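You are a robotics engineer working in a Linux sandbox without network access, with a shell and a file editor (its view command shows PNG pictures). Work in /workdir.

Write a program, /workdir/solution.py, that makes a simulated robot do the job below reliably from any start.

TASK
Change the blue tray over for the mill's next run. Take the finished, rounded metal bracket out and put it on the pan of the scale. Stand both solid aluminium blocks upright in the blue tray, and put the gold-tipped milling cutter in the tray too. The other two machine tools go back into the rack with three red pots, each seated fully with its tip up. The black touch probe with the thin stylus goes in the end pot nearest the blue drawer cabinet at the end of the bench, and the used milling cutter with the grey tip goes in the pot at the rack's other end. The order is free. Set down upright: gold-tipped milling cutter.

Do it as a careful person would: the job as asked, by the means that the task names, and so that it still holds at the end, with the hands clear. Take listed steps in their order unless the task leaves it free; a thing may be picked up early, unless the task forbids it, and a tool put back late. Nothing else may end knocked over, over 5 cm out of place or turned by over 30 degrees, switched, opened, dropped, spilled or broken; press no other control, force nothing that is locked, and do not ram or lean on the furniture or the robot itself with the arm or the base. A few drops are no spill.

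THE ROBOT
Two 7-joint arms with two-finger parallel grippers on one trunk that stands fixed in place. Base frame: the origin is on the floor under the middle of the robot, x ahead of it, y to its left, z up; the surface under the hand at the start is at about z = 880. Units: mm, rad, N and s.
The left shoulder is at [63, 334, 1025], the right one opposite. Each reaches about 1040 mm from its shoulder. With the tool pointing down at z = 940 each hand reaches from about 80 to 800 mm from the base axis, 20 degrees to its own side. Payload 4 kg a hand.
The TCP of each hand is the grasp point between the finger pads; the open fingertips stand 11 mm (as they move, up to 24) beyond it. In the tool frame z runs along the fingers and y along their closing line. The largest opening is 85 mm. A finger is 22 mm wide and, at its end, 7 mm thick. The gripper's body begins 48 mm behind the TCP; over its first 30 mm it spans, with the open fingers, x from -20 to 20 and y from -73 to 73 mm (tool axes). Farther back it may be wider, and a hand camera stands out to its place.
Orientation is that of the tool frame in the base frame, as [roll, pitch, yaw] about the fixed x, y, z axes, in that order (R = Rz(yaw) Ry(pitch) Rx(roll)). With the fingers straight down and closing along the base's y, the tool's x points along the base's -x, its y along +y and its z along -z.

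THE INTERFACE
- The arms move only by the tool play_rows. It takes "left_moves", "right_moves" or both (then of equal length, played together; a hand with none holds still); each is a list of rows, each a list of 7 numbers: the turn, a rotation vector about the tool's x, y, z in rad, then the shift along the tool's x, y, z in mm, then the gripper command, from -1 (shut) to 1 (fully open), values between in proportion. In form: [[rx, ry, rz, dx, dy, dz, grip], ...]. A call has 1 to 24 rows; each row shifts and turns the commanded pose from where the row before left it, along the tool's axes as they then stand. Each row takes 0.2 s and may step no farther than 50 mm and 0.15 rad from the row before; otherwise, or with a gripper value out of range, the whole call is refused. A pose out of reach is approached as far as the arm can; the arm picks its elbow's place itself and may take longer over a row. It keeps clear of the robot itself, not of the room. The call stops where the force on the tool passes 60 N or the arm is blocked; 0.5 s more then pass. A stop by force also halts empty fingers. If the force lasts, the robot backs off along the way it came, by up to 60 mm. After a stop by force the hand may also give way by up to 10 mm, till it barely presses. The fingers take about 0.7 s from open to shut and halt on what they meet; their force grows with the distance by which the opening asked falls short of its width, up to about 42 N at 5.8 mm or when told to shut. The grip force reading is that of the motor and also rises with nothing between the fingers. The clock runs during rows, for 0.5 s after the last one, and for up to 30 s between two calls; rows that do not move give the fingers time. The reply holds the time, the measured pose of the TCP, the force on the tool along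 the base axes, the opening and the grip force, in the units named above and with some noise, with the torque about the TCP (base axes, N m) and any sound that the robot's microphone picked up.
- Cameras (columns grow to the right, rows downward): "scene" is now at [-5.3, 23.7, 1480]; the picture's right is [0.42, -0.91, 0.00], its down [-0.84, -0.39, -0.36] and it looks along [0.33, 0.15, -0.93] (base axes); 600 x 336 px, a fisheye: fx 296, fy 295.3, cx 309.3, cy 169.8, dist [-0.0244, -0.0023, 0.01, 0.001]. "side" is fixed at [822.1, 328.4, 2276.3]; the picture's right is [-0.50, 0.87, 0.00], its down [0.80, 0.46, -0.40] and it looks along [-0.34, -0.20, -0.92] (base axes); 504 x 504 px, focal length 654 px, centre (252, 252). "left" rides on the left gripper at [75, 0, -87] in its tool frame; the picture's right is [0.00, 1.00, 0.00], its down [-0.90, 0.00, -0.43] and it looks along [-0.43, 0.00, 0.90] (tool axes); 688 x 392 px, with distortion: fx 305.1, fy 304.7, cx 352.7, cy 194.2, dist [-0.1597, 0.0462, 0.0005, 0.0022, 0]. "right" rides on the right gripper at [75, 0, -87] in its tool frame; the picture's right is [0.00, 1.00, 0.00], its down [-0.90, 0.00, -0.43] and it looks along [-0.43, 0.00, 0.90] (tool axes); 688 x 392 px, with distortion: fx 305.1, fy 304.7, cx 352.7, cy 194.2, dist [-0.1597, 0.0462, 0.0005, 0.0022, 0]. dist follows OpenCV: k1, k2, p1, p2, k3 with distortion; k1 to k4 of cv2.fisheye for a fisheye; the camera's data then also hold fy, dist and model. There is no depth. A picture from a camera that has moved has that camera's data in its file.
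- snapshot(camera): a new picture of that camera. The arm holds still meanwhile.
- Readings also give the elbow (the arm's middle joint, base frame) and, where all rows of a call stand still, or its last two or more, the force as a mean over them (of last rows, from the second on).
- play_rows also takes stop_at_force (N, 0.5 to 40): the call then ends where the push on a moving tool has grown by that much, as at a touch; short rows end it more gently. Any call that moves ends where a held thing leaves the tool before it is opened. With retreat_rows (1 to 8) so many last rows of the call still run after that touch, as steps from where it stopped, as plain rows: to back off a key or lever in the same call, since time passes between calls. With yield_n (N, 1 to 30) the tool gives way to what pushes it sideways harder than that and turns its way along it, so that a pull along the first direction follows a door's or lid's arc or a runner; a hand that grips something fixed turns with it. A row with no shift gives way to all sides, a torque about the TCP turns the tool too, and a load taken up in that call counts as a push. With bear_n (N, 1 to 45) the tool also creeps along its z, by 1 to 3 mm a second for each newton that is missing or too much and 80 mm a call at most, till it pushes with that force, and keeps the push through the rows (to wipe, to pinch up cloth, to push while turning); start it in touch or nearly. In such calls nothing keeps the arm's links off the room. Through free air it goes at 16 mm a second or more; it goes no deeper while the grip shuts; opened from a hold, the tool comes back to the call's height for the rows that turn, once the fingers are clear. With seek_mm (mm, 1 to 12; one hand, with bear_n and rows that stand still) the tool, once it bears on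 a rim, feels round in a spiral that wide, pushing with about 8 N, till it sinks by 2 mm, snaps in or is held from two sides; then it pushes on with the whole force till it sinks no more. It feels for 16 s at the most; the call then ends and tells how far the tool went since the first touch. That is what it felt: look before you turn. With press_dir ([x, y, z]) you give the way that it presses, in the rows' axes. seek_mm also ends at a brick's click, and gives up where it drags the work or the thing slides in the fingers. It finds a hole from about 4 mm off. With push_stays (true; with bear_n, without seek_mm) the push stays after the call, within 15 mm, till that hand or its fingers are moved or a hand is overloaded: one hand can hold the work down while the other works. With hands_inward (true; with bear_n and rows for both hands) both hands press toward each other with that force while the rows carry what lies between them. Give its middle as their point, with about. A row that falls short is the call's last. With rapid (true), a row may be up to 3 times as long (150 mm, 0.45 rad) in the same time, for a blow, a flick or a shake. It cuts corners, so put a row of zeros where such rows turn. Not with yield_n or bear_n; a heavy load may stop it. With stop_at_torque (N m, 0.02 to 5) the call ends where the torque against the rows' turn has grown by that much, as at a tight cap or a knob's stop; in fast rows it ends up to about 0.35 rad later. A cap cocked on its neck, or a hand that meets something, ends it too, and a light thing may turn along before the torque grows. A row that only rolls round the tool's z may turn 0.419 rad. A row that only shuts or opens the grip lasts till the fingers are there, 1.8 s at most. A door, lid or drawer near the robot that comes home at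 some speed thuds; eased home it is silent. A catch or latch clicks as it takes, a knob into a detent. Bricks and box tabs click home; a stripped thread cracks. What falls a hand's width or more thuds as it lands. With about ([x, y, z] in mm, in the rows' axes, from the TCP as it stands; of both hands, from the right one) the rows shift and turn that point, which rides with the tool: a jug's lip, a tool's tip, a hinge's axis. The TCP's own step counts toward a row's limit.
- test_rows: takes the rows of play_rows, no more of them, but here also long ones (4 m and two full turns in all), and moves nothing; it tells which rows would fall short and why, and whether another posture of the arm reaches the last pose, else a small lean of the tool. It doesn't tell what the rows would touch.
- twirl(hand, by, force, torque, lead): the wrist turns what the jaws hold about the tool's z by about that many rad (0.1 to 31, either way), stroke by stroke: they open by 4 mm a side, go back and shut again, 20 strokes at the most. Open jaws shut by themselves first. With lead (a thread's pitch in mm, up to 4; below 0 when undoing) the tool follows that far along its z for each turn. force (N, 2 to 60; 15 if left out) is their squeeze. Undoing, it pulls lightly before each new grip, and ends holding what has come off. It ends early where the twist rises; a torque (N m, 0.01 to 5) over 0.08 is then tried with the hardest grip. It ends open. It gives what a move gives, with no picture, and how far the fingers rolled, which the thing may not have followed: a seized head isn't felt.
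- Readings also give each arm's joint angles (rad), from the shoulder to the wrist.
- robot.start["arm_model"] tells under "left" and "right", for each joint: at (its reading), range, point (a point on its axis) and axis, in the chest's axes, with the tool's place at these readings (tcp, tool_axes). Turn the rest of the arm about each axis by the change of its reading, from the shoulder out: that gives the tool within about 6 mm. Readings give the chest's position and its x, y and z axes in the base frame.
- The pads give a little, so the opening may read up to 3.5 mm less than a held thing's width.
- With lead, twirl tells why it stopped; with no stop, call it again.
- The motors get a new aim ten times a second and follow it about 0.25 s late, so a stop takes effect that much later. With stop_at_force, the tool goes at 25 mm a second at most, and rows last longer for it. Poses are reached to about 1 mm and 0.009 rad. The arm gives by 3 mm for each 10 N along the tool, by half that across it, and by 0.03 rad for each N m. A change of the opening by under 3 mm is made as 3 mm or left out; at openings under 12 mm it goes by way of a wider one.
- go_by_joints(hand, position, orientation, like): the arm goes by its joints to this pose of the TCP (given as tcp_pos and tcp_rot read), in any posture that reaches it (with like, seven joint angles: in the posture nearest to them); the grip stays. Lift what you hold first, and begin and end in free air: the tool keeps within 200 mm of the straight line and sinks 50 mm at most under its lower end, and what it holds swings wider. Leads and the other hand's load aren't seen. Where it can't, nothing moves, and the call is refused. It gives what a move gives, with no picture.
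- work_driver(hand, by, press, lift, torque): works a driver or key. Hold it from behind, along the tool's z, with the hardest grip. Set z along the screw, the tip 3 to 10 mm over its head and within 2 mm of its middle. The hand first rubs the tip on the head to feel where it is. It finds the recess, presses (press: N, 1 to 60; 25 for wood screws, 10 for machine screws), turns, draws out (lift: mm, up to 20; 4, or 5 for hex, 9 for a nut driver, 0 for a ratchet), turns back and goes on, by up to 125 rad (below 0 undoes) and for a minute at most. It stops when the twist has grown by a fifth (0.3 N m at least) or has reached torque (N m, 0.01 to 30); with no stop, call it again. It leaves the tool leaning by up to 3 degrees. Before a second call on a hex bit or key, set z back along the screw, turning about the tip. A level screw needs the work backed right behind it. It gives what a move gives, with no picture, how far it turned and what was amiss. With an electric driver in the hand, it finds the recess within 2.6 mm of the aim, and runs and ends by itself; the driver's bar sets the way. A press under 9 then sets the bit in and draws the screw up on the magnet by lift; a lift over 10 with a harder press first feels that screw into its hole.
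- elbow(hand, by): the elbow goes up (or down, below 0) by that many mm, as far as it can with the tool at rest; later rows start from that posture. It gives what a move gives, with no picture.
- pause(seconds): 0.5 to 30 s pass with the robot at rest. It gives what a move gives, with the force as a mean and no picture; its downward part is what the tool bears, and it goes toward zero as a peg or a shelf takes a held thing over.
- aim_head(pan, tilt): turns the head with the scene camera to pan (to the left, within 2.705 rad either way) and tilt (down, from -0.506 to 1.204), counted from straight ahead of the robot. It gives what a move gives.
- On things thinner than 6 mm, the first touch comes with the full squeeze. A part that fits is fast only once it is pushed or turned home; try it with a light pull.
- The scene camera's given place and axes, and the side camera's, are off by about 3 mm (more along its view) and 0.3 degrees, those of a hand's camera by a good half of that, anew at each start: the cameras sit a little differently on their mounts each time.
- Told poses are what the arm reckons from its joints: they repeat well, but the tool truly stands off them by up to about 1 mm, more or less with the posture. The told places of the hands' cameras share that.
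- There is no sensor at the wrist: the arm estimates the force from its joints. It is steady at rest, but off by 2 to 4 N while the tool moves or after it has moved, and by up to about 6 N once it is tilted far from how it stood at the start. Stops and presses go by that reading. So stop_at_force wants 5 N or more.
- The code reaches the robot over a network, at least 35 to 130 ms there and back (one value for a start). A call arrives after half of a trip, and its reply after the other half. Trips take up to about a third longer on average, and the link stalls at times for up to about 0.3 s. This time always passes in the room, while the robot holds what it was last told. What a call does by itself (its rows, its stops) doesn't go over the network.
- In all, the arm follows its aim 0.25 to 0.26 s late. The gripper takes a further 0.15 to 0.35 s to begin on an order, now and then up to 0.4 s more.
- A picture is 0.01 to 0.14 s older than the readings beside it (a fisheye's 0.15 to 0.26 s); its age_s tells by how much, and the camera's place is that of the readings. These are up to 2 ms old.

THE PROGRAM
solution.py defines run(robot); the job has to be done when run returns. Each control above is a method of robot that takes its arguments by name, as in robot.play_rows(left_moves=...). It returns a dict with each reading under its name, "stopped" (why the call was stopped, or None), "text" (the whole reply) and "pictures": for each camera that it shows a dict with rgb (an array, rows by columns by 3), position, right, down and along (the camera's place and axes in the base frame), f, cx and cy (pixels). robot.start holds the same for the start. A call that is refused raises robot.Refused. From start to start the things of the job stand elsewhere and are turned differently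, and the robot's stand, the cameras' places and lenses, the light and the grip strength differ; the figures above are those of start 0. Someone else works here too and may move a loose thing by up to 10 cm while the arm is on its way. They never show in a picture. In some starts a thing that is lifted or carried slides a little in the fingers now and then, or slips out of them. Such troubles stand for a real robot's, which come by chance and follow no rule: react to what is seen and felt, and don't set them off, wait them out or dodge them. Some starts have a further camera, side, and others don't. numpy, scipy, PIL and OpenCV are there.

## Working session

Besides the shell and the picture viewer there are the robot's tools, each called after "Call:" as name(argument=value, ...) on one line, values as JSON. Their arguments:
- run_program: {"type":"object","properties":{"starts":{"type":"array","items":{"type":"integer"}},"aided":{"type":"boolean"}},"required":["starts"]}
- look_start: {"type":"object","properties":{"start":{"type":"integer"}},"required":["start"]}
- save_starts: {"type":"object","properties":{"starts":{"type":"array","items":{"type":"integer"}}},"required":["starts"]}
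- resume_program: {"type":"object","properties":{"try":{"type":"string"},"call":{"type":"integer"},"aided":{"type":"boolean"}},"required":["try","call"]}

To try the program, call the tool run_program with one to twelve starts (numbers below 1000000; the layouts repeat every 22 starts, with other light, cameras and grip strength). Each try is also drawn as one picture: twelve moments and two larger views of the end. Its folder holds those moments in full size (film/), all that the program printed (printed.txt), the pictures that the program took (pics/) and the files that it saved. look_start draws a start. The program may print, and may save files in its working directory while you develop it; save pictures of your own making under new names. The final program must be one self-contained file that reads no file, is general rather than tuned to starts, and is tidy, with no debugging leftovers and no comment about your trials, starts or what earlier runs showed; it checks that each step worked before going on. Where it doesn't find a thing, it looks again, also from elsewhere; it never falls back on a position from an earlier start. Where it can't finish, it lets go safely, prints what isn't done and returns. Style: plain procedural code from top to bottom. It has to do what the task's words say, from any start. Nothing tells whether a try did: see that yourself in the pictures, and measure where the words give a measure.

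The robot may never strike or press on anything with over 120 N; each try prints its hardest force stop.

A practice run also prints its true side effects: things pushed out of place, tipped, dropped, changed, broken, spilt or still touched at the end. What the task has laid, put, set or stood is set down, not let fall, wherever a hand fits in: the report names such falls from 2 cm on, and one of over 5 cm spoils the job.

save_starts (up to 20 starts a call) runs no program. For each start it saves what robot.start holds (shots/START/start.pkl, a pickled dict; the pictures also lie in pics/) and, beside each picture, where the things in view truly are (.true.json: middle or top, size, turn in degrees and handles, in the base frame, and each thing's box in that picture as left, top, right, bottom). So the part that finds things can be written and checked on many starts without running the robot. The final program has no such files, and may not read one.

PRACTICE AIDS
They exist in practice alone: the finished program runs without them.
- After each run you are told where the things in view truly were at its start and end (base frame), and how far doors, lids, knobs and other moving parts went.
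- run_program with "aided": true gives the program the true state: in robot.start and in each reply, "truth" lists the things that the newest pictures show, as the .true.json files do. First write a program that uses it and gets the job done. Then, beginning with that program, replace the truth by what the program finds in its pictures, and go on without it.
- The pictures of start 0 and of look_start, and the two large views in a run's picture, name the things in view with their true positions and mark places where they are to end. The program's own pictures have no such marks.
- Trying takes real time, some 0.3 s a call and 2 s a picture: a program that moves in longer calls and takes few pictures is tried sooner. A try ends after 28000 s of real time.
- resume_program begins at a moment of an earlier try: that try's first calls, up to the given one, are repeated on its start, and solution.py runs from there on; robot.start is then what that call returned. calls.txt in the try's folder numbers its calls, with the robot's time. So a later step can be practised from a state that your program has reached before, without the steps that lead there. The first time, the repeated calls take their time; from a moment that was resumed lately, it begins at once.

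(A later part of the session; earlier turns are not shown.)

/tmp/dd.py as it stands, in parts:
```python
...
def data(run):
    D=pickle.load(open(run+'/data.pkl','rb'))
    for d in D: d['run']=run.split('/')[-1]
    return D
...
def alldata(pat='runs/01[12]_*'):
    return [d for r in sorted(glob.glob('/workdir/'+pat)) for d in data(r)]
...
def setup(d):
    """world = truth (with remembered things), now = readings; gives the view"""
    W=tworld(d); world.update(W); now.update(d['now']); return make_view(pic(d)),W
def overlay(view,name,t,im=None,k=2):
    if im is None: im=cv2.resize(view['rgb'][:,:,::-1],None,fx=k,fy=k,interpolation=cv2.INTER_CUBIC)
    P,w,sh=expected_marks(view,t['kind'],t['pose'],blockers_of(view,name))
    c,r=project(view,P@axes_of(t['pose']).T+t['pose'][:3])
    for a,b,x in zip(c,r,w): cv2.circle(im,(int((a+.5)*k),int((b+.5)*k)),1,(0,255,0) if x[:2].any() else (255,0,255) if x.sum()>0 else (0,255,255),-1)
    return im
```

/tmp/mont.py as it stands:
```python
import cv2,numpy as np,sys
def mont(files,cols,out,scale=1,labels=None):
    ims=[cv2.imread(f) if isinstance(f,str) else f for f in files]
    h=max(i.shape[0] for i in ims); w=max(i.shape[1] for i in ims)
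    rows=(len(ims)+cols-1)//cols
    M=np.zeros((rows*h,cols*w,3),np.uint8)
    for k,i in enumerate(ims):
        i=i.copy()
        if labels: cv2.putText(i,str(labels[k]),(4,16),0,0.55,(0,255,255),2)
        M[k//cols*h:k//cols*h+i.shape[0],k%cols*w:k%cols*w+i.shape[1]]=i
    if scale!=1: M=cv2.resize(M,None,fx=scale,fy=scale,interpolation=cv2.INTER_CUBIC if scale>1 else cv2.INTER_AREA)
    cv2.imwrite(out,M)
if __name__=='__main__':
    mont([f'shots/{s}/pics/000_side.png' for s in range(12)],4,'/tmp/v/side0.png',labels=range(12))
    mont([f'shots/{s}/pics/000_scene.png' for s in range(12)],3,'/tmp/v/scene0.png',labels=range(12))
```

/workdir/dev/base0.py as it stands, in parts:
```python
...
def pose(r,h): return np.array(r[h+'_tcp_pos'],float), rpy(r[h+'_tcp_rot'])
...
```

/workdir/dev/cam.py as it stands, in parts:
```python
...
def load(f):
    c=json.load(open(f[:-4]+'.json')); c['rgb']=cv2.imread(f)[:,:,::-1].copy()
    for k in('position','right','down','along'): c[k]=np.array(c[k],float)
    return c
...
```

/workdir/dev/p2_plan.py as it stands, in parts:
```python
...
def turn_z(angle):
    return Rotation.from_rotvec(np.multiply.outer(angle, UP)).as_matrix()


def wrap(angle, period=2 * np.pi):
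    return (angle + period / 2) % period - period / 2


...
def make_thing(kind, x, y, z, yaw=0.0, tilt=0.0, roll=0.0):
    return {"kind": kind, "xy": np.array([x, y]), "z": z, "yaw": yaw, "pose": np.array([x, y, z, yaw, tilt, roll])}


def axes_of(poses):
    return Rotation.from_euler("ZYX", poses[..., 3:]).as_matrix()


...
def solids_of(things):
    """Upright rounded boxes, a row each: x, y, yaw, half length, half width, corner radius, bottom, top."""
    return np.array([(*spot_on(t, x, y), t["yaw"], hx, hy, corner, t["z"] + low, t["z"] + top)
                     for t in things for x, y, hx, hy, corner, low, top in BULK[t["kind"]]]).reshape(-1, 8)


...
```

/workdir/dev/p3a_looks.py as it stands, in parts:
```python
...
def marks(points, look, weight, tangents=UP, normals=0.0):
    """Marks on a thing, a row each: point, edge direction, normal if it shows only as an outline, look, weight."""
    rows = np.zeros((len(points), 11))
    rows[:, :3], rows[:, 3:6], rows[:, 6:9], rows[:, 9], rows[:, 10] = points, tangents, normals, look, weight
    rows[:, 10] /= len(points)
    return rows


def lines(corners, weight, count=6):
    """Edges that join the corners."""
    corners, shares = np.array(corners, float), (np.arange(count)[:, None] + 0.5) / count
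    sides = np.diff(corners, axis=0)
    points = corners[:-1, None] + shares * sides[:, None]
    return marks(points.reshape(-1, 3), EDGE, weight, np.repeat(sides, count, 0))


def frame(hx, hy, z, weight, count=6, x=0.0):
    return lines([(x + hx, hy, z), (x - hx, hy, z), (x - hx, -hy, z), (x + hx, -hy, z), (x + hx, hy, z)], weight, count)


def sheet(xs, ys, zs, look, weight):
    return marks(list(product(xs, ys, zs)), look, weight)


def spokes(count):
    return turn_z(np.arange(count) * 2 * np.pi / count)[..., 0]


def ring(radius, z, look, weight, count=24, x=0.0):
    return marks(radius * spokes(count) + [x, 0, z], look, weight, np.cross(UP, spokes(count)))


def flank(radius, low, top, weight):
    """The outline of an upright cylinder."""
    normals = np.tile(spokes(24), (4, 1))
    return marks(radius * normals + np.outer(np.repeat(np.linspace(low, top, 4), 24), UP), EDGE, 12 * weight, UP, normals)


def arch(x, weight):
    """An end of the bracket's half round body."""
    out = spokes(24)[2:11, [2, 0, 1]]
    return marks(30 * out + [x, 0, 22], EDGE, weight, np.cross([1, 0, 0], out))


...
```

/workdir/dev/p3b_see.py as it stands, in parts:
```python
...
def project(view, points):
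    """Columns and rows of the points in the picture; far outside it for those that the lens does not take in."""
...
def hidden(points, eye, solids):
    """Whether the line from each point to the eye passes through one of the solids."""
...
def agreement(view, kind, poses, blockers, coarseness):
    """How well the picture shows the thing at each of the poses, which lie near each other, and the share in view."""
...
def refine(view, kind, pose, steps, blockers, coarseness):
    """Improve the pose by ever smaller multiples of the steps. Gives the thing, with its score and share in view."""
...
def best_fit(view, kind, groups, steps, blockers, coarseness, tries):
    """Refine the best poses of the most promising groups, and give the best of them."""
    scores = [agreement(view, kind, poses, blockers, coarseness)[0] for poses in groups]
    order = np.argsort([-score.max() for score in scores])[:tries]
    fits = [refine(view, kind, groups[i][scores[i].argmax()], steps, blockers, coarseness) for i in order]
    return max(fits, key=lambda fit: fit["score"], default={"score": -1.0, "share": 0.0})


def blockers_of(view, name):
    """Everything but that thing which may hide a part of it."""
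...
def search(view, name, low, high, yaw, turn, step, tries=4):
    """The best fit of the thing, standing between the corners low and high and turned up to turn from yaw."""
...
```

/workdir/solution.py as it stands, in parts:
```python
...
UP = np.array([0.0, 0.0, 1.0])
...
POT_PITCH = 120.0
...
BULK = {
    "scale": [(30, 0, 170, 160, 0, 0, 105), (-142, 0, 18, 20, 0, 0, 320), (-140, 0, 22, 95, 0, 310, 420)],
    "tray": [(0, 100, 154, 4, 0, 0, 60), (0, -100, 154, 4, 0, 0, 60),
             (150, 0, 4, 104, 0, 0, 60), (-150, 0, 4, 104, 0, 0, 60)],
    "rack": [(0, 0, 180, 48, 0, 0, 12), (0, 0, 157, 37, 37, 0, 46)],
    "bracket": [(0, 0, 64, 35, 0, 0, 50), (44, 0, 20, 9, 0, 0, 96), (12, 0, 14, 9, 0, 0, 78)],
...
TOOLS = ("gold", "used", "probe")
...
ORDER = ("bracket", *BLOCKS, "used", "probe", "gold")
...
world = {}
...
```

View /tmp/v/a.png

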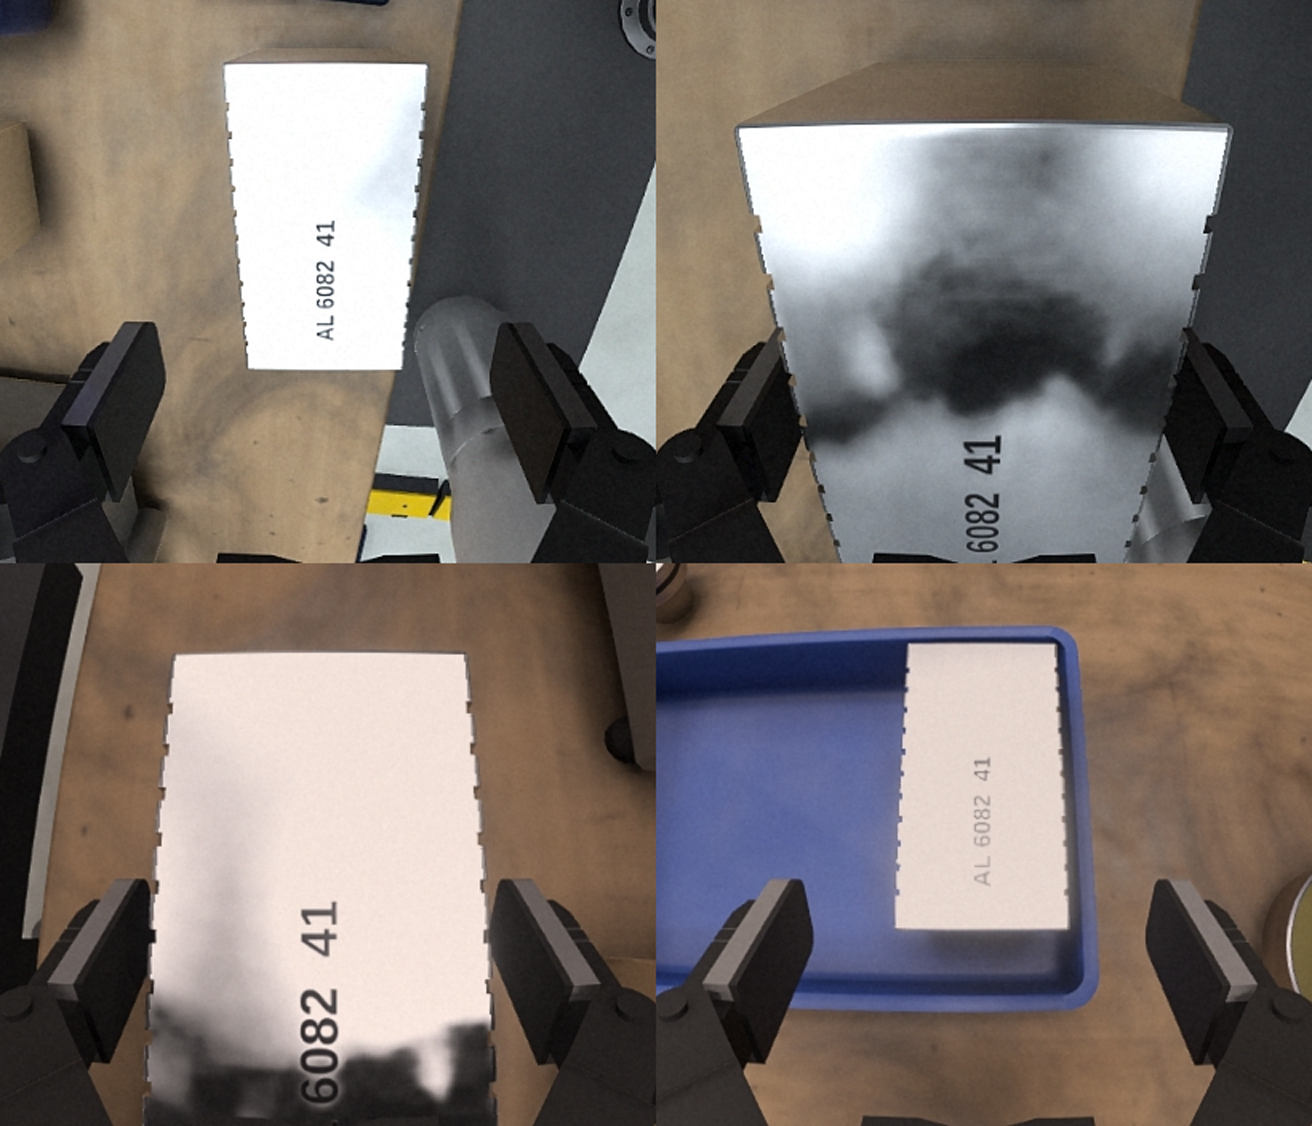

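```bash
cd /workdir; cat > /tmp/h1.py <<'E'
import sys; sys.path.insert(0,'/tmp')
from dd import *
import time
def fit_load(view,name):
    thing=world[name]; kind=thing['kind']
    ahead,aside=turn_z(thing['yaw']).T[:2]
    steps=np.array([[*3*ahead,0,0,0],[*1.5*aside,0,0,0],[*3*UP,0,0,0],[*-3*ahead,0,0.03,0]])[:4 if kind in TOOLS else 3]
    grid=np.array(list(product(range(-2,3),(-1,0,1),range(-8,2),*([range(-3,4)] if kind in TOOLS else []))))
    poses=thing['pose']+grid@steps
    groups=[poses[grid[:,2]//2==k] for k in np.unique(grid[:,2]//2)]
    return best_fit(view,kind,groups,steps,blockers_of(view,name),3,3)
R={}
prev={}
for d in alldata():
    if not d['tag'].startswith('load'): continue
    n=d['tag'][5:]; view,W=setup(d)
    if n not in W: continue
    world[n]=b=d['world'][n]; t0=time.time(); f=fit_load(view,n); T=W[n]
    A=turn_z(b['yaw']); e=(f['pose'][:3]-T['pose'][:3])@A
    # truth xy is the middle of the box, so compare there
    mid=f['pose'][:3]+axes_of(f['pose'])@[0,0,70 if n in TOOLS else 48]
    em=((mid-T['pose'][:3])@A)[:2]
    R.setdefault(b['kind'],[]).append([f['score'],f['share'],*em,e[2],abs(f['pose'][4])-T['pose'][4],time.time()-t0])
    if n in TOOLS and (T['pose'][4]>.02 or abs(f['pose'][4])>.02): print(d['run'][4:],n,'score %.2f'%f['score'],'err',em,'z %.1f'%e[2],'slide %.1f'%(T['z']-b['z']),'tilt %.3f true %.3f'%(f['pose'][4],T['pose'][4]))
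for k in R:
    v=np.array(R[k]); print(k,len(v),'min',v.min(0),'\n   mean',v.mean(0),'sd',v.std(0).round(3),'max',v.max(0))
E
time python3 /tmp/h1.py
```

```text
start1 used score 0.62 err [-0.67  0.38] z 3.5 slide -4.2 tilt -0.026 true 0.035
start14 gold score 0.53 err [2.   1.89] z 2.7 slide 0.1 tilt -0.052 true 0.000
start14 probe score 0.47 err [-0.21  0.5 ] z 2.8 slide -0.2 tilt -0.024 true 0.017
start4 gold score 0.47 err [2.14 1.62] z 0.1 slide 0.6 tilt -0.039 true 0.000
start110 gold score 0.54 err [3.07 2.15] z -0.4 slide 0.2 tilt -0.032 true 0.000
start112 used score 0.69 err [-0.7  1.3] z 4.2 slide -7.3 tilt -0.024 true 0.035
start113 gold score 0.56 err [ 2.09 -0.22] z -0.9 slide -0.7 tilt -0.052 true 0.000
start117 used score 0.61 err [ 0.85 -1.6 ] z -0.6 slide -4.6 tilt -0.013 true 0.035
start118 used score 0.57 err [1.22 1.18] z 2.3 slide -8.2 tilt -0.063 true 0.070
start120 probe score 0.46 err [0.49 0.61] z 3.7 slide -4.7 tilt -0.024 true 0.035
start120 gold score 0.55 err [1.07 0.54] z 4.7 slide -0.7 tilt -0.044 true 0.000
start120 gold score 0.52 err [-0.88  1.01] z 4.4 slide -6.9 tilt -0.044 true 0.052
start131 used score 0.61 err [1.96 0.36] z -1.5 slide -13.2 tilt -0.028 true 0.035
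bracket 32 min [  0.44   0.48  -7.61  -2.21 -12.5   -0.07   0.09] 
   mean [ 0.54  0.61 -1.52 -0.32 -3.79 -0.01  0.1 ] sd [0.07 0.05 3.53 1.02 6.08 0.02 0.  ] max [0.69 0.68 6.61 1.62 9.52 0.01 0.11]
block 69 min [  0.47   0.58  -3.77  -4.32 -11.71  -0.12   0.06] 
   mean [ 0.62  0.65 -0.13  0.26 -1.17 -0.01  0.08] sd [0.06 0.05 1.6  1.68 3.48 0.02 0.01] max [ 0.71  0.82  3.51  3.3  10.41  0.01  0.08]
used 29 min [ 0.55  0.81 -2.1  -1.68 -2.19 -0.02  0.13] 
   mean [ 0.62  0.85 -0.33  0.67  1.3   0.    0.14] sd [0.04 0.02 1.2  1.08 1.98 0.01 0.  ] max [0.71 0.91 1.96 2.95 4.79 0.02 0.15]
probe 30 min [ 0.41  0.83 -2.59 -2.11 -3.2  -0.01  0.11] 
   mean [0.52 0.85 0.15 0.27 0.71 0.   0.12] sd [0.06 0.02 1.22 1.24 2.04 0.01 0.  ] max [0.64 0.9  2.25 2.83 3.74 0.02 0.12]
gold 30 min [ 0.42  0.79 -1.3  -2.01 -3.42 -0.01  0.13] 
   mean [0.53 0.87 0.44 0.4  0.03 0.01 0.14] sd [0.04 0.03 1.15 1.08 2.14 0.02 0.01] max [0.62 0.92 3.07 2.15 4.69 0.05 0.16]
real	0m26.511s
user	0m26.260s
sys	0m0.448s
```

```bash
mkdir -p /tmp/learn; cd /workdir; cat > /tmp/groups.py <<'E'
# candidate mark groups (source strings with W for the weight) and first weights
def colours(src, chans, init={}):
    return [(src.replace('C', c, 1) if False else src.format(C=c), init.get(c, 0)) for c in chans]
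ALL=('GREY','DARK','GOLD','WOOD','RED','BLUE')
holder=[('ring(20, 95, EDGE, W, 32)',3),('ring(31.5, 53, EDGE, W, 32)',3),('ring(31.5, 32, EDGE, W)',1),('flank(21, 66, 90, W)',1),('flank(31.5, 35, 50, W)',.4),('flank(23, 4, 28, W)',0)]
holder+=colours('ring(26.5, 57, {C}, W, 12)',('GREY','DARK','WOOD'),{'GREY':2})+colours('ring(21, 80, {C}, W, 12)',('GREY','DARK','BLUE'))
cutter=[('ring(6.5, 142, EDGE, W, 16)',1.5),('flank(7, 102, 136, W)',1),('ring(7, 96, EDGE, W, 16)',0)]+colours('ring(14, 95, {C}, W, 12)',('GREY','DARK','WOOD'),{'GREY':1.5,'DARK':-.7})
def tip(g): return colours('ring(3, 142, {C}, W, 4)',('GOLD','GREY','DARK','WOOD'),{'GOLD':.7*g})+colours('ring(7, 125, {C}, W, 8)',('GOLD','GREY','DARK','WOOD'),{'GOLD':1.*g})+colours('ring(7, 108, {C}, W, 8)',('GOLD','DARK'))
G={'gold':holder+cutter+tip(1),'used':holder+cutter+tip(-1),
 'probe':holder+[('ring(16, 120, EDGE, W)',2.5),('flank(16, 99, 116, W)',.6),('ring(16, 96, EDGE, W)',0),('ring(3, 153, EDGE, W, 8)',.5),('flank(2, 124, 148, W)',0),('ring(1, 156, RED, W, 3)',.3)]
   +colours('ring(10, 120, {C}, W, 8)',('DARK','GREY','WOOD'),{'DARK':1})+colours('ring(16, 107, {C}, W, 8)',('DARK','GREY','WOOD'),{'DARK':1.5})+colours('ring(26, 118, {C}, W, 12)',('DARK',)),
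 'block':[('frame(64.5, 34.5, 100, W, 8)',6),('frame(65, 35, 0, W)',1.5),('posts(65, 35, 0, 100, W)',1.6)]
   +colours('sheet((-55, -20, 20, 55), (-26, 0, 26), [100], {C}, W)',('GREY','DARK','WOOD','BLUE'),{'GREY':3})
   +colours('sheet((-45, 0, 45), (-35, 35), (40, 80), {C}, W)',('GREY','DARK'),{'GREY':-1})+colours('sheet((-65, 65), (-20, 20), (40, 80), {C}, W)',('GREY','DARK'),{'GREY':-.6})
   +colours('sheet((-40, 0, 40), (-46, 46), [100], {C}, W)',('GREY',))+colours('sheet((-76, 76), (-20, 20), [100], {C}, W)',('GREY',)),
 'bracket':[('frame(64, 33.5, 22, W, 8)',4),('frame(64.5, 34, 0, W, 8)',0),('arches(W)',2),('mirrored(lines([(-39, 8, 52), (27, 8, 89)], W, 8))',.8),
   ('mirrored(lines([(27, 8, 89), (34, 8, 96), (48, 8, 96), (59, 8, 84)], W, 2))',.4),('mirrored(lines([(-39, 8, 52), (56, 8, 52)], W, 8))',0),('mirrored(lines([(59, 8, 52), (59, 8, 82)], W, 4))',0),
   ('lines([(-39, -8, 52), (-39, 8, 52)], W, 3)',.3),('lines([(27, -8, 89), (27, 8, 89)], W, 3)',.3),('mirrored(hole(W))',0),('mirrored(lines([(-58, 30, 24), (58, 30, 24)], W, 8))',0)]
   +colours('sheet((-50, -20, 10, 40), (-13, 13), [49], {C}, W)',('GREY','DARK','WOOD','BLUE'),{'GREY':2})
   +colours('sheet((-50, -20, 10, 40), (-24, 24), [40], {C}, W)',('GREY','DARK','WOOD'))
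   +colours('marks([(-25, 0, 60), (-5, 0, 71), (15, 0, 82), (41, 0, 97)], {C}, W)',('GREY','DARK','WOOD','BLUE'),{'GREY':1.5})
   +colours('sheet((10, 25), (-8, 8), (60, 70), {C}, W)',('GREY','DARK'))+colours('marks([(-25, 0, 84), (-45, 0, 78), (-45, 0, 66)], {C}, W)',('GREY',)),
 'tray':[('frame(154.5, 104.5, 60, W, 10)',4),('frame(147, 96.5, 60, W, 10)',2),('frame(144, 93, 6, W)',1),('frame(153, 103, 0, W)',0),
   ('sheet((-150.5, 150.5), (-80, -27, 27, 80), [60], BLUE, W)',1.5),('sheet((-130, -65, 0, 65, 130), (-100.5, 100.5), [60], BLUE, W)',1.5),('sheet((-120, -85, 85, 120), (-70, 0, 70), [4], BLUE, W)',1),
   ('sheet((-175, 175), (-80, 0, 80), [0], BLUE, W)',-1),('sheet((-110, 0, 110), (-125, 125), [0], BLUE, W)',-1)],
 'rack':[('frame(189.5, 49.5, 10, W, 8)',1.5),('pots(36.5, 45, EDGE, W)',3),('pots(24.5, 45, EDGE, W)',4.5),('pots(30.5, 45, RED, W)',3),('pots(36.5, 28, RED, W)',0),('pots(36.5, 10, EDGE, W)',0)]
   +colours('sheet((-172, -60, 60, 172), (-30, 30), [10], {C}, W)',('DARK','RED','WOOD'),{'DARK':1}),
 'scale':[('frame(113, 154, 104.5, W, 10)',5),('frame(18, 88, 419, W, x=-140)',2),('lines([(-160, 88, 412), (-160, 88, 318), (-160, -88, 318), (-160, -88, 412)], W)',1.5),('mirrored(lines([(-156, 18, 20), (-156, 18, 300)], W))',.6)]
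   +colours('sheet((-95, 0, 95), (-135, -45, 45, 135), [105], {C}, W)',('GREY','WOOD','DARK'),{'GREY':2})+colours('sheet([-160], (-65, 0, 65), (335, 395), {C}, W)',('GREY','WOOD'),{'GREY':1})
   +colours('sheet([-156], [0], (60, 140, 220), {C}, W)',('GREY','WOOD'),{'GREY':.5})+colours('sheet([-215], (-130, -60, 60, 130), [0], {C}, W)',('GREY','WOOD'),{'GREY':-1})+colours('sheet((-80, 0, 80), [-200], [0], {C}, W)',('GREY','WOOD'),{'GREY':-1})}
HELP='''
def mirrored(rows):
    return np.vstack([rows, rows * [1, -1, 1, 1, -1, 1, 1, -1, 1, 1, 1]])
def posts(hx, hy, low, top, weight):
    return np.vstack([lines([(x, y, low), (x, y, top)], weight / 4, 4) for x in (-hx, hx) for y in (-hy, hy)])
def arches(weight):
    return np.vstack([arch(x, weight / 2) for x in (-60, 60)])
def hole(weight):
    out = spokes(10)[:, [0, 2, 1]]
    return marks(7 * out + [41, 8, 78], EDGE, weight, np.cross([0, 1, 0], out))
def pots(radius, z, look, weight):
    return np.vstack([ring(radius, z, look, weight / 3, x=x) for x in (-POT_PITCH, 0, POT_PITCH)])
'''
E
cat > /tmp/lrn.py <<'E'
import sys,os; sys.path.insert(0,'/tmp')
import dd; from dd import *
import groups; G=groups.G
exec(groups.HELP,dd.__dict__)
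ROWS={k:[eval(s,dd.__dict__,{'W':1.0}) for s,_ in g] for k,g in G.items()}
def weights():
    return pickle.load(open('/tmp/learn/w.pkl','rb')) if os.path.exists('/tmp/learn/w.pkl') else {k:np.array([w for _,w in g],float) for k,g in G.items()}
def install(Wt):
    for k in G: LOOKS[k]=np.vstack([r*np.r_[np.ones(10),w] for r,w in zip(ROWS[k],Wt[k]) if abs(w)>1e-3])
def features(view,kind,pose,blockers):
    rows=np.vstack([np.c_[r,np.full(len(r),i)] for i,r in enumerate(ROWS[kind])]); n=len(ROWS[kind]); axes=axes_of(pose)
    eye=(view['position']-pose[:3])@axes; sight=eye-rows[:,:3]
    rows=rows[np.abs((sight*rows[:,6:9]).sum(1))<np.sin(np.pi/24)*np.linalg.norm(sight[:,:2],axis=1)]
    rows=rows[~hidden(rows[:,:3],eye,solids_of([make_thing(kind,0,0,0)]))]
    P=rows[:,:3]@axes.T+pose[:3]; c,r=project(view,P)
    a=project(view,P+rows[:,3:6]@axes.T/np.linalg.norm(rows[:,3:6],axis=1,keepdims=True)); dbl=2*np.arctan2(a[0]-c,r-a[1])
    w=np.eye(8)[rows[:,9].astype(int)]; w[:,:2]=w[:,:1]*np.c_[np.cos(dbl),np.sin(dbl)]
    h,wd=view['rgb'].shape[:2]; sh=(c>2)&(c<wd-3)&(r>2)&(r<h-3)&~hidden(P,view['position'],blockers)
    v=cv2.remap(view['maps'][0],c[None].astype(np.float32),r[None].astype(np.float32),cv2.INTER_LINEAR)[0]
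    g=rows[:,11].astype(int); b=lambda x: np.bincount(g,x*rows[:,10],n)
    return np.array([b((v*w).sum(1)*sh),0.75*b(sh)+0.25*b(np.ones(len(g))),b(sh),b(np.ones(len(g)))])
def many(view,name,low,high,yaw,turn,step,tries,far):
    """all refined fits of the most promising groups, away from the truth"""
    got=[]
    def bf(view,kind,groups,steps,blockers,coarse,tries):
        groups=[g[far(g)] for g in groups]; groups=[g for g in groups if len(g)]
        sc=[agreement(view,kind,p,blockers,coarse)[0] for p in groups]; o=np.argsort([-s.max() for s in sc])[:tries]
        got.extend(f for f in (refine(view,kind,groups[i][sc[i].argmax()],steps,blockers,coarse) for i in o) if far(f['pose'][None])[0] and f['share']>.2)
    keep=dd.best_fit; dd.best_fit=bf
    try: search(view,name,low,high,yaw,turn,step,tries)
    finally: dd.best_fit=keep
    return got
STEP={'tray':16,'rack':16,'scale':16,'block':10,'bracket':9,'gold':7,'used':7,'probe':7}
def collect(d,names,wide,rng):
    view,W=setup(d); out=[]; scene=d['cam']=='scene'; W0=dict(world)
    for n in names:
        if n not in W or W[n]['pose'][4]>.05: continue
        t=W[n]; k=t['kind']; world.clear(); world.update(W0); bl=blockers_of(view,n); size=np.hypot(*BULK[k][0][2:4])
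        steps=(4 if scene else 2.5)*np.diag([1,1,1,1/size/2,0,0])[[0,1] if k in TOOLS else [0,1,3]]
        f=refine(view,k,t['pose'],steps,bl,4 if scene else 2.5)
        if f['share']<.3: continue
        rec=dict(kind=k,scene=scene,id=(d['run'],d['now']['time'],d['tag'],n),pos=features(view,k,f['pose'],bl),near=[],neg=[],negp=[],z=t['z'])
        for a in rng.uniform(0,7)+np.arange(4)*np.pi/2:
            p=f['pose'].copy(); p[:2]+=(12 if scene else 6)*np.array([np.cos(a),np.sin(a)]); rec['near'].append(features(view,k,p,bl))
        per=2*np.pi if k in('bracket','scale') else np.pi
        same=[W0[m] for m in W0 if W0[m]['kind']==k]
        far=lambda P: np.all([(np.linalg.norm(P[:,:2]-s['xy'],axis=1)>22)|((k not in TOOLS)&(np.abs(wrap(P[:,3]-s['yaw'],per))>.4)) for s in same],0)
        if wide is not None:
            if k in TOOLS:
                for m in TOOLS:
                    if m!=n: world.pop(m,None)
            turn={'scale':.5,'bracket':np.pi}.get(k,np.pi/2)
            low,high=(np.array([150,-700]),np.array([1000,900])) if wide and k!='bracket' else (t['xy']-130,t['xy']+130)
            for g in many(view,n,low,high,t['yaw'],turn,STEP[k] if scene else STEP[k]*.7,6,far):
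                rec['neg'].append(features(view,k,g['pose'],blockers_of(view,n))); rec['negp'].append(g['pose'])
        out.append(rec)
    return out
if __name__=='__main__':
    rnd,part=int(sys.argv[1]),int(sys.argv[2]); install(weights()); rng=np.random.default_rng(rnd); out=[]
    for r in sorted(glob.glob('/workdir/runs/01[12]_*'))[part::2]:
        D=data(r); S=[d for d in D if d['tag']=='survey']; pick=0 if rnd%2==0 else rng.integers(1,len(S))
        for i,d in enumerate(S): out+=collect(d,ORDER+('tray','rack','scale'),True if i==pick else None,rng)
        out+=collect(D[0],('scale',),True,rng)
        for d in D:
            if d['tag'].startswith('close'): out+=collect(d,[d['tag'][6:]],False if rng.random()<.5 else None,rng)
    pickle.dump(out,open(f'/tmp/learn/r{rnd}_{part}.pkl','wb'))
E
export OMP_NUM_THREADS=1 OPENBLAS_NUM_THREADS=1; time (timeout 570 python3 /tmp/lrn.py 0 0 > /tmp/o0 2>&1 & timeout 570 python3 /tmp/lrn.py 0 1 > /tmp/o1 2>&1; wait); cat /tmp/o0 /tmp/o1; ls /tmp/learn
```

```text
r0_0.pkl
r0_1.pkl
real	6m26.200s
user	11m28.808s
sys	0m1.599s
```

```bash
cd /workdir; cat > /tmp/fitw.py <<'E'
import sys,glob,pickle,numpy as np; sys.path.insert(0,'/tmp')
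from groups import G
from scipy.optimize import minimize
np.set_printoptions(precision=2,suppress=True,linewidth=200)
R=[r for f in glob.glob('/tmp/learn/r*_*.pkl') for r in pickle.load(open(f,'rb'))]
def score(F,w): return (F[:,0]@w)/(F[:,1]@np.sqrt(w*w+1e-6))
sp=lambda x: np.logaddexp(0,x)
T=0.45; Wt={}
def report(k,rs,w,tag):
    for sc in (True,False):
        q=[r for r in rs if r['scene']==sc]
        if not q: continue
        p=score(np.array([r['pos'] for r in q]),w); qn=[r for r in q if r['neg']]
        n=np.array([score(np.array(r['neg']),w).max() for r in qn]); m=score(np.array([r['pos'] for r in qn]),w)-n
        nr=p-np.array([score(np.array(r['near']),w).max() for r in q])
        print('  ',tag,'scene' if sc else 'hand ',len(q),'pos',np.percentile(p,[0,5,50]),'neg',np.percentile(n,[50,95,100]),'margin',np.percentile(m,[0,10,50]),'near',np.percentile(nr,[0,10,50]))
for k,g in G.items():
    rs=[r for r in R if r['kind']==k]; w0=np.array([w for _,w in g],float); w0*=10/np.abs(w0).sum()
    P=np.array([r['pos'] for r in rs]); N=np.array([f for r in rs for f in r['neg']]); ni=np.array([i for i,r in enumerate(rs) for f in r['neg']])
    NR=np.array([f for r in rs for f in r['near']]); edge=np.array(['EDGE' in s or not any(c in s for c in('GREY','DARK','GOLD','WOOD','RED','BLUE')) for s,_ in g])
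    def loss(w,mask):
        w=w*mask; p=score(P,w); n=score(N,w); nr=np.repeat(p,4)-score(NR,w)
        return (sp((T+.06-p)/.04).mean()+3*sp((n-T+.06)/.04).mean()+2*sp((n-p[ni]+.12)/.04).mean()+1.0*sp((.15-nr)/.05).mean()
                +.012*((w-w0)**2).sum()+.01*(np.abs(w).sum()-10)**2+.02*np.sqrt(np.abs(w)+.01).sum())
    mask=np.ones(len(g)); w=w0+.01
    for it in range(3):
        w=minimize(loss,w,args=(mask,),bounds=[(0,None) if e else (None,None) for e in edge],method='L-BFGS-B').x*mask
        mask=mask*(np.abs(w)*10/np.abs(w).sum()>(.1,.2,.2)[it]); w*=mask
    w=np.round(w*10/np.abs(w).sum(),1); Wt[k]=w
    print(k); report(k,rs,w0,'old'); report(k,rs,w,'new')
    if len(sys.argv)>1: print('    ',', '.join(s.replace('W,',str(x)+',').replace('W)',str(x)+')') for (s,_),x in zip(g,w) if x))
pickle.dump(Wt,open('/tmp/learn/w.pkl','wb'))
E
time python3 /tmp/fitw.py v
```

```text
gold
   old scene 118 pos [0.29 0.36 0.44] neg [0.34 0.37 0.38] margin [0.05 0.06 0.09] near [0.22 0.28 0.35]
   old hand  51 pos [0.41 0.45 0.53] neg [0.48 0.54 0.58] margin [-0.11 -0.05  0.08] near [0.17 0.23 0.31]
   new scene 118 pos [0.46 0.51 0.6 ] neg [0.32 0.4  0.43] margin [0.2  0.22 0.29] near [0.19 0.23 0.28]
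   new hand  51 pos [0.34 0.42 0.61] neg [0.33 0.46 0.48] margin [0.11 0.14 0.26] near [0.07 0.18 0.27]
     ring(20, 95, EDGE, 3.0, 32), ring(31.5, 53, EDGE, 0.8, 32), ring(26.5, 57, GREY, 0.9, 12), ring(21, 80, BLUE, 0.3, 12), flank(7, 102, 136, 0.8), ring(14, 95, GREY, 0.5, 12), ring(3, 142, GREY, -0.9, 4), ring(3, 142, DARK, -0.8, 4), ring(7, 125, GREY, -0.4, 8), ring(7, 108, GOLD, 0.5, 8), ring(7, 108, DARK, -1.1, 8)
used
   old scene 112 pos [0.43 0.45 0.57] neg [0.55 0.61 0.63] margin [-0.13 -0.09 -0.05] near [0.11 0.18 0.28]
   old hand  47 pos [0.5  0.54 0.65] neg [0.28 0.45 0.6 ] margin [0.05 0.25 0.32] near [0.13 0.18 0.24]
   new scene 112 pos [0.43 0.46 0.55] neg [0.35 0.42 0.42] margin [0.1  0.14 0.2 ] near [0.12 0.16 0.24]
   new hand  47 pos [0.41 0.46 0.55] neg [0.24 0.32 0.39] margin [0.14 0.18 0.28] near [-0.04  0.1   0.22]
     ring(20, 95, EDGE, 0.5, 32), ring(31.5, 53, EDGE, 3.0, 32), flank(7, 102, 136, 2.2), ring(14, 95, GREY, 0.6, 12), ring(3, 142, GOLD, -1.8, 4), ring(3, 142, GREY, 0.5, 4), ring(7, 125, DARK, 0.5, 8), ring(7, 125, WOOD, 0.5, 8), ring(7, 108, DARK, 0.4, 8)
probe
   old scene 118 pos [0.38 0.39 0.45] neg [0.26 0.33 0.36] margin [0.09 0.11 0.15] near [0.11 0.18 0.29]
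   old hand  48 pos [0.35 0.41 0.52] neg [0.24 0.32 0.35] margin [0.1  0.21 0.3 ] near [0.18 0.28 0.34]
   new scene 118 pos [0.51 0.54 0.61] neg [0.29 0.33 0.36] margin [0.24 0.25 0.3 ] near [0.18 0.26 0.39]
   new hand  48 pos [0.49 0.51 0.59] neg [0.21 0.35 0.39] margin [0.2  0.27 0.35] near [0.14 0.22 0.28]
     ring(31.5, 53, EDGE, 2.5, 32), ring(26.5, 57, GREY, 0.9, 12), ring(16, 120, EDGE, 1.6), flank(16, 99, 116, 1.7), ring(16, 96, EDGE, 1.4), ring(10, 120, GREY, 0.3, 8), ring(10, 120, WOOD, -0.4, 8), ring(16, 107, DARK, 0.8, 8), ring(26, 118, DARK, -0.4, 12)
block
   old scene 236 pos [0.6  0.65 0.72] neg [0.48 0.55 0.56] margin [0.12 0.14 0.23] near [0.13 0.23 0.35]
   old hand  107 pos [0.5  0.55 0.65] neg [0.43 0.53 0.57] margin [0.09 0.12 0.24] near [0.11 0.17 0.27]
   new scene 236 pos [0.51 0.57 0.64] neg [0.3  0.38 0.39] margin [0.17 0.2  0.32] near [0.14 0.27 0.38]
   new hand  107 pos [0.4  0.45 0.58] neg [0.3  0.39 0.42] margin [0.05 0.17 0.28] near [0.11 0.16 0.27]
     frame(64.5, 34.5, 100, 4.8, 8), frame(65, 35, 0, 1.4), posts(65, 35, 0, 100, 0.7), sheet((-55, -20, 20, 55), (-26, 0, 26), [100], GREY, 1.2), sheet((-45, 0, 45), (-35, 35), (40, 80), GREY, 0.2), sheet((-45, 0, 45), (-35, 35), (40, 80), DARK, 0.5), sheet((-40, 0, 40), (-46, 46), [100], GREY, -0.5), sheet((-76, 76), (-20, 20), [100], GREY, -0.7)
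bracket
   old scene 118 pos [0.39 0.4  0.48] neg [0.33 0.36 0.38] margin [0.12 0.13 0.17] near [-0.04  0.03  0.1 ]
   old hand  54 pos [0.31 0.52 0.57] neg [0.53 0.59 0.59] margin [-0.03  0.01  0.04] near [0.08 0.13 0.18]
   new scene 118 pos [0.32 0.34 0.44] neg [0.22 0.29 0.3 ] margin [0.12 0.13 0.22] near [-0.08  0.02  0.09]
   new hand  54 pos [0.26 0.35 0.45] neg [0.37 0.49 0.52] margin [-0.05  0.01  0.06] near [0.01 0.05 0.14]
     frame(64, 33.5, 22, 2.7, 8), mirrored(lines([(-39, 8, 52), (27, 8, 89)], 0.8, 8)), lines([(27, -8, 89), (27, 8, 89)], 1.5, 3), mirrored(hole(1.2)), sheet((-50, -20, 10, 40), (-13, 13), [49], GREY, 2.2), sheet((-50, -20, 10, 40), (-24, 24), [40], GREY, 0.8), marks([(-25, 0, 60), (-5, 0, 71), (15, 0, 82), (41, 0, 97)], GREY, 0.5), marks([(-25, 0, 84), (-45, 0, 78), (-45, 0, 66)], GREY, -0.3)
tray
   old scene 116 pos [0.45 0.48 0.61] neg [0.38 0.46 0.48] margin [0.16 0.2  0.28] near [-0.06  0.1   0.21]
   old hand  35 pos [0.34 0.41 0.55] neg [0.47 0.59 0.59] margin [-0.05 -0.02  0.08] near [0.05 0.07 0.24]
   new scene 116 pos [0.37 0.46 0.58] neg [0.3  0.41 0.43] margin [0.14 0.15 0.24] near [-0.11  0.08  0.16]
   new hand  35 pos [0.24 0.29 0.54] neg [0.33 0.45 0.46] margin [-0.02  0.02  0.16] near [0.01 0.03 0.16]
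     frame(154.5, 104.5, 60, 1.1, 10), frame(147, 96.5, 60, 1.4, 10), frame(144, 93, 6, 1.9), sheet((-150.5, 150.5), (-80, -27, 27, 80), [60], BLUE, 0.8), sheet((-130, -65, 0, 65, 130), (-100.5, 100.5), [60], BLUE, 1.8), sheet((-120, -85, 85, 120), (-70, 0, 70), [4], BLUE, -1.0), sheet((-110, 0, 110), (-125, 125), [0], BLUE, -2.1)
rack
   old scene 118 pos [0.24 0.29 0.56] neg [0.29 0.37 0.41] margin [0.17 0.28 0.37] near [0.03 0.08 0.21]
   old hand  32 pos [0.44 0.44 0.57] neg [0.29 0.33 0.34] margin [0.13 0.21 0.29] near [0.16 0.18 0.28]
   new scene 118 pos [0.28 0.53 0.67] neg [0.24 0.37 0.4 ] margin [0.24 0.39 0.51] near [0.1  0.26 0.34]
   new hand  32 pos [0.51 0.52 0.67] neg [0.24 0.28 0.29] margin [0.26 0.34 0.41] near [0.13 0.16 0.28]
     frame(189.5, 49.5, 10, 3.0, 8), pots(24.5, 45, EDGE, 2.2), pots(30.5, 45, RED, 3.3), pots(36.5, 28, RED, 1.1), sheet((-172, -60, 60, 172), (-30, 30), [10], WOOD, -0.4)
scale
   old scene 133 pos [0.44 0.49 0.54] neg [0.44 0.5  0.51] margin [-0.04  0.03  0.1 ] near [-0.04  0.03  0.1 ]
   new scene 133 pos [0.46 0.48 0.57] neg [0.26 0.34 0.34] margin [0.12 0.18 0.27] near [-0.02  0.08  0.21]
     frame(113, 154, 104.5, 8.7, 10), sheet((-95, 0, 95), (-135, -45, 45, 135), [105], DARK, -0.2), sheet([-160], (-65, 0, 65), (335, 395), GREY, 0.8), sheet((-80, 0, 80), [-200], [0], GREY, -0.3)
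real	0m5.021s
user	0m9.735s
sys	0m0.028s
```

```bash
cd /workdir; cat > /tmp/a4.py <<'E'
import sys; sys.path.insert(0,'/tmp')
from lrn import *
install({k:np.array([w if w else (.1 if 'GREY' not in s and 'DARK' not in s and 'WOOD' not in s and 'BLUE' not in s else 0) for s,w in g],float) for k,g in G.items()})
A=[d for d in alldata() if d['tag']=='close bracket']
ims=[]
for d in (A[0],A[3],A[9],A[12],A[14],A[18]):
    view,W=setup(d); t=W['bracket']; bl=blockers_of(view,'bracket')
    f=refine(view,'bracket',t['pose'],2.5*np.diag([1,1,1,1/150,0,0])[[0,1,3]],bl,2.5)
    im=overlay(view,'bracket',f,None,3); c,r=project(view,t['pose'][None,:3]+[0,0,50]); c,r=int(c[0]*3),int(r[0]*3)
    im=cv2.copyMakeBorder(im,300,300,300,300,0)[r:r+600,c+50:c+550]; ims.append(im); print(f['score'],f['pose']-t['pose'])
mont(ims,3,'/tmp/v/a.png')
E
python3 /tmp/a4.py
```

```text
0.5774906 [0.15 0.08 0.   0.   0.   0.  ]
0.56319016 [-1.23  3.35  0.    0.    0.    0.  ]
0.627781 [ 0.65  2.35  0.   -0.01  0.    0.  ]
0.63427824 [ 0.35  1.75  0.   -0.01  0.    0.  ]
0.6002698 [-1.68 -1.32  0.   -0.01  0.    0.  ]
0.57977057 [ 0.7  -0.07  0.    0.01  0.    0.  ]
```

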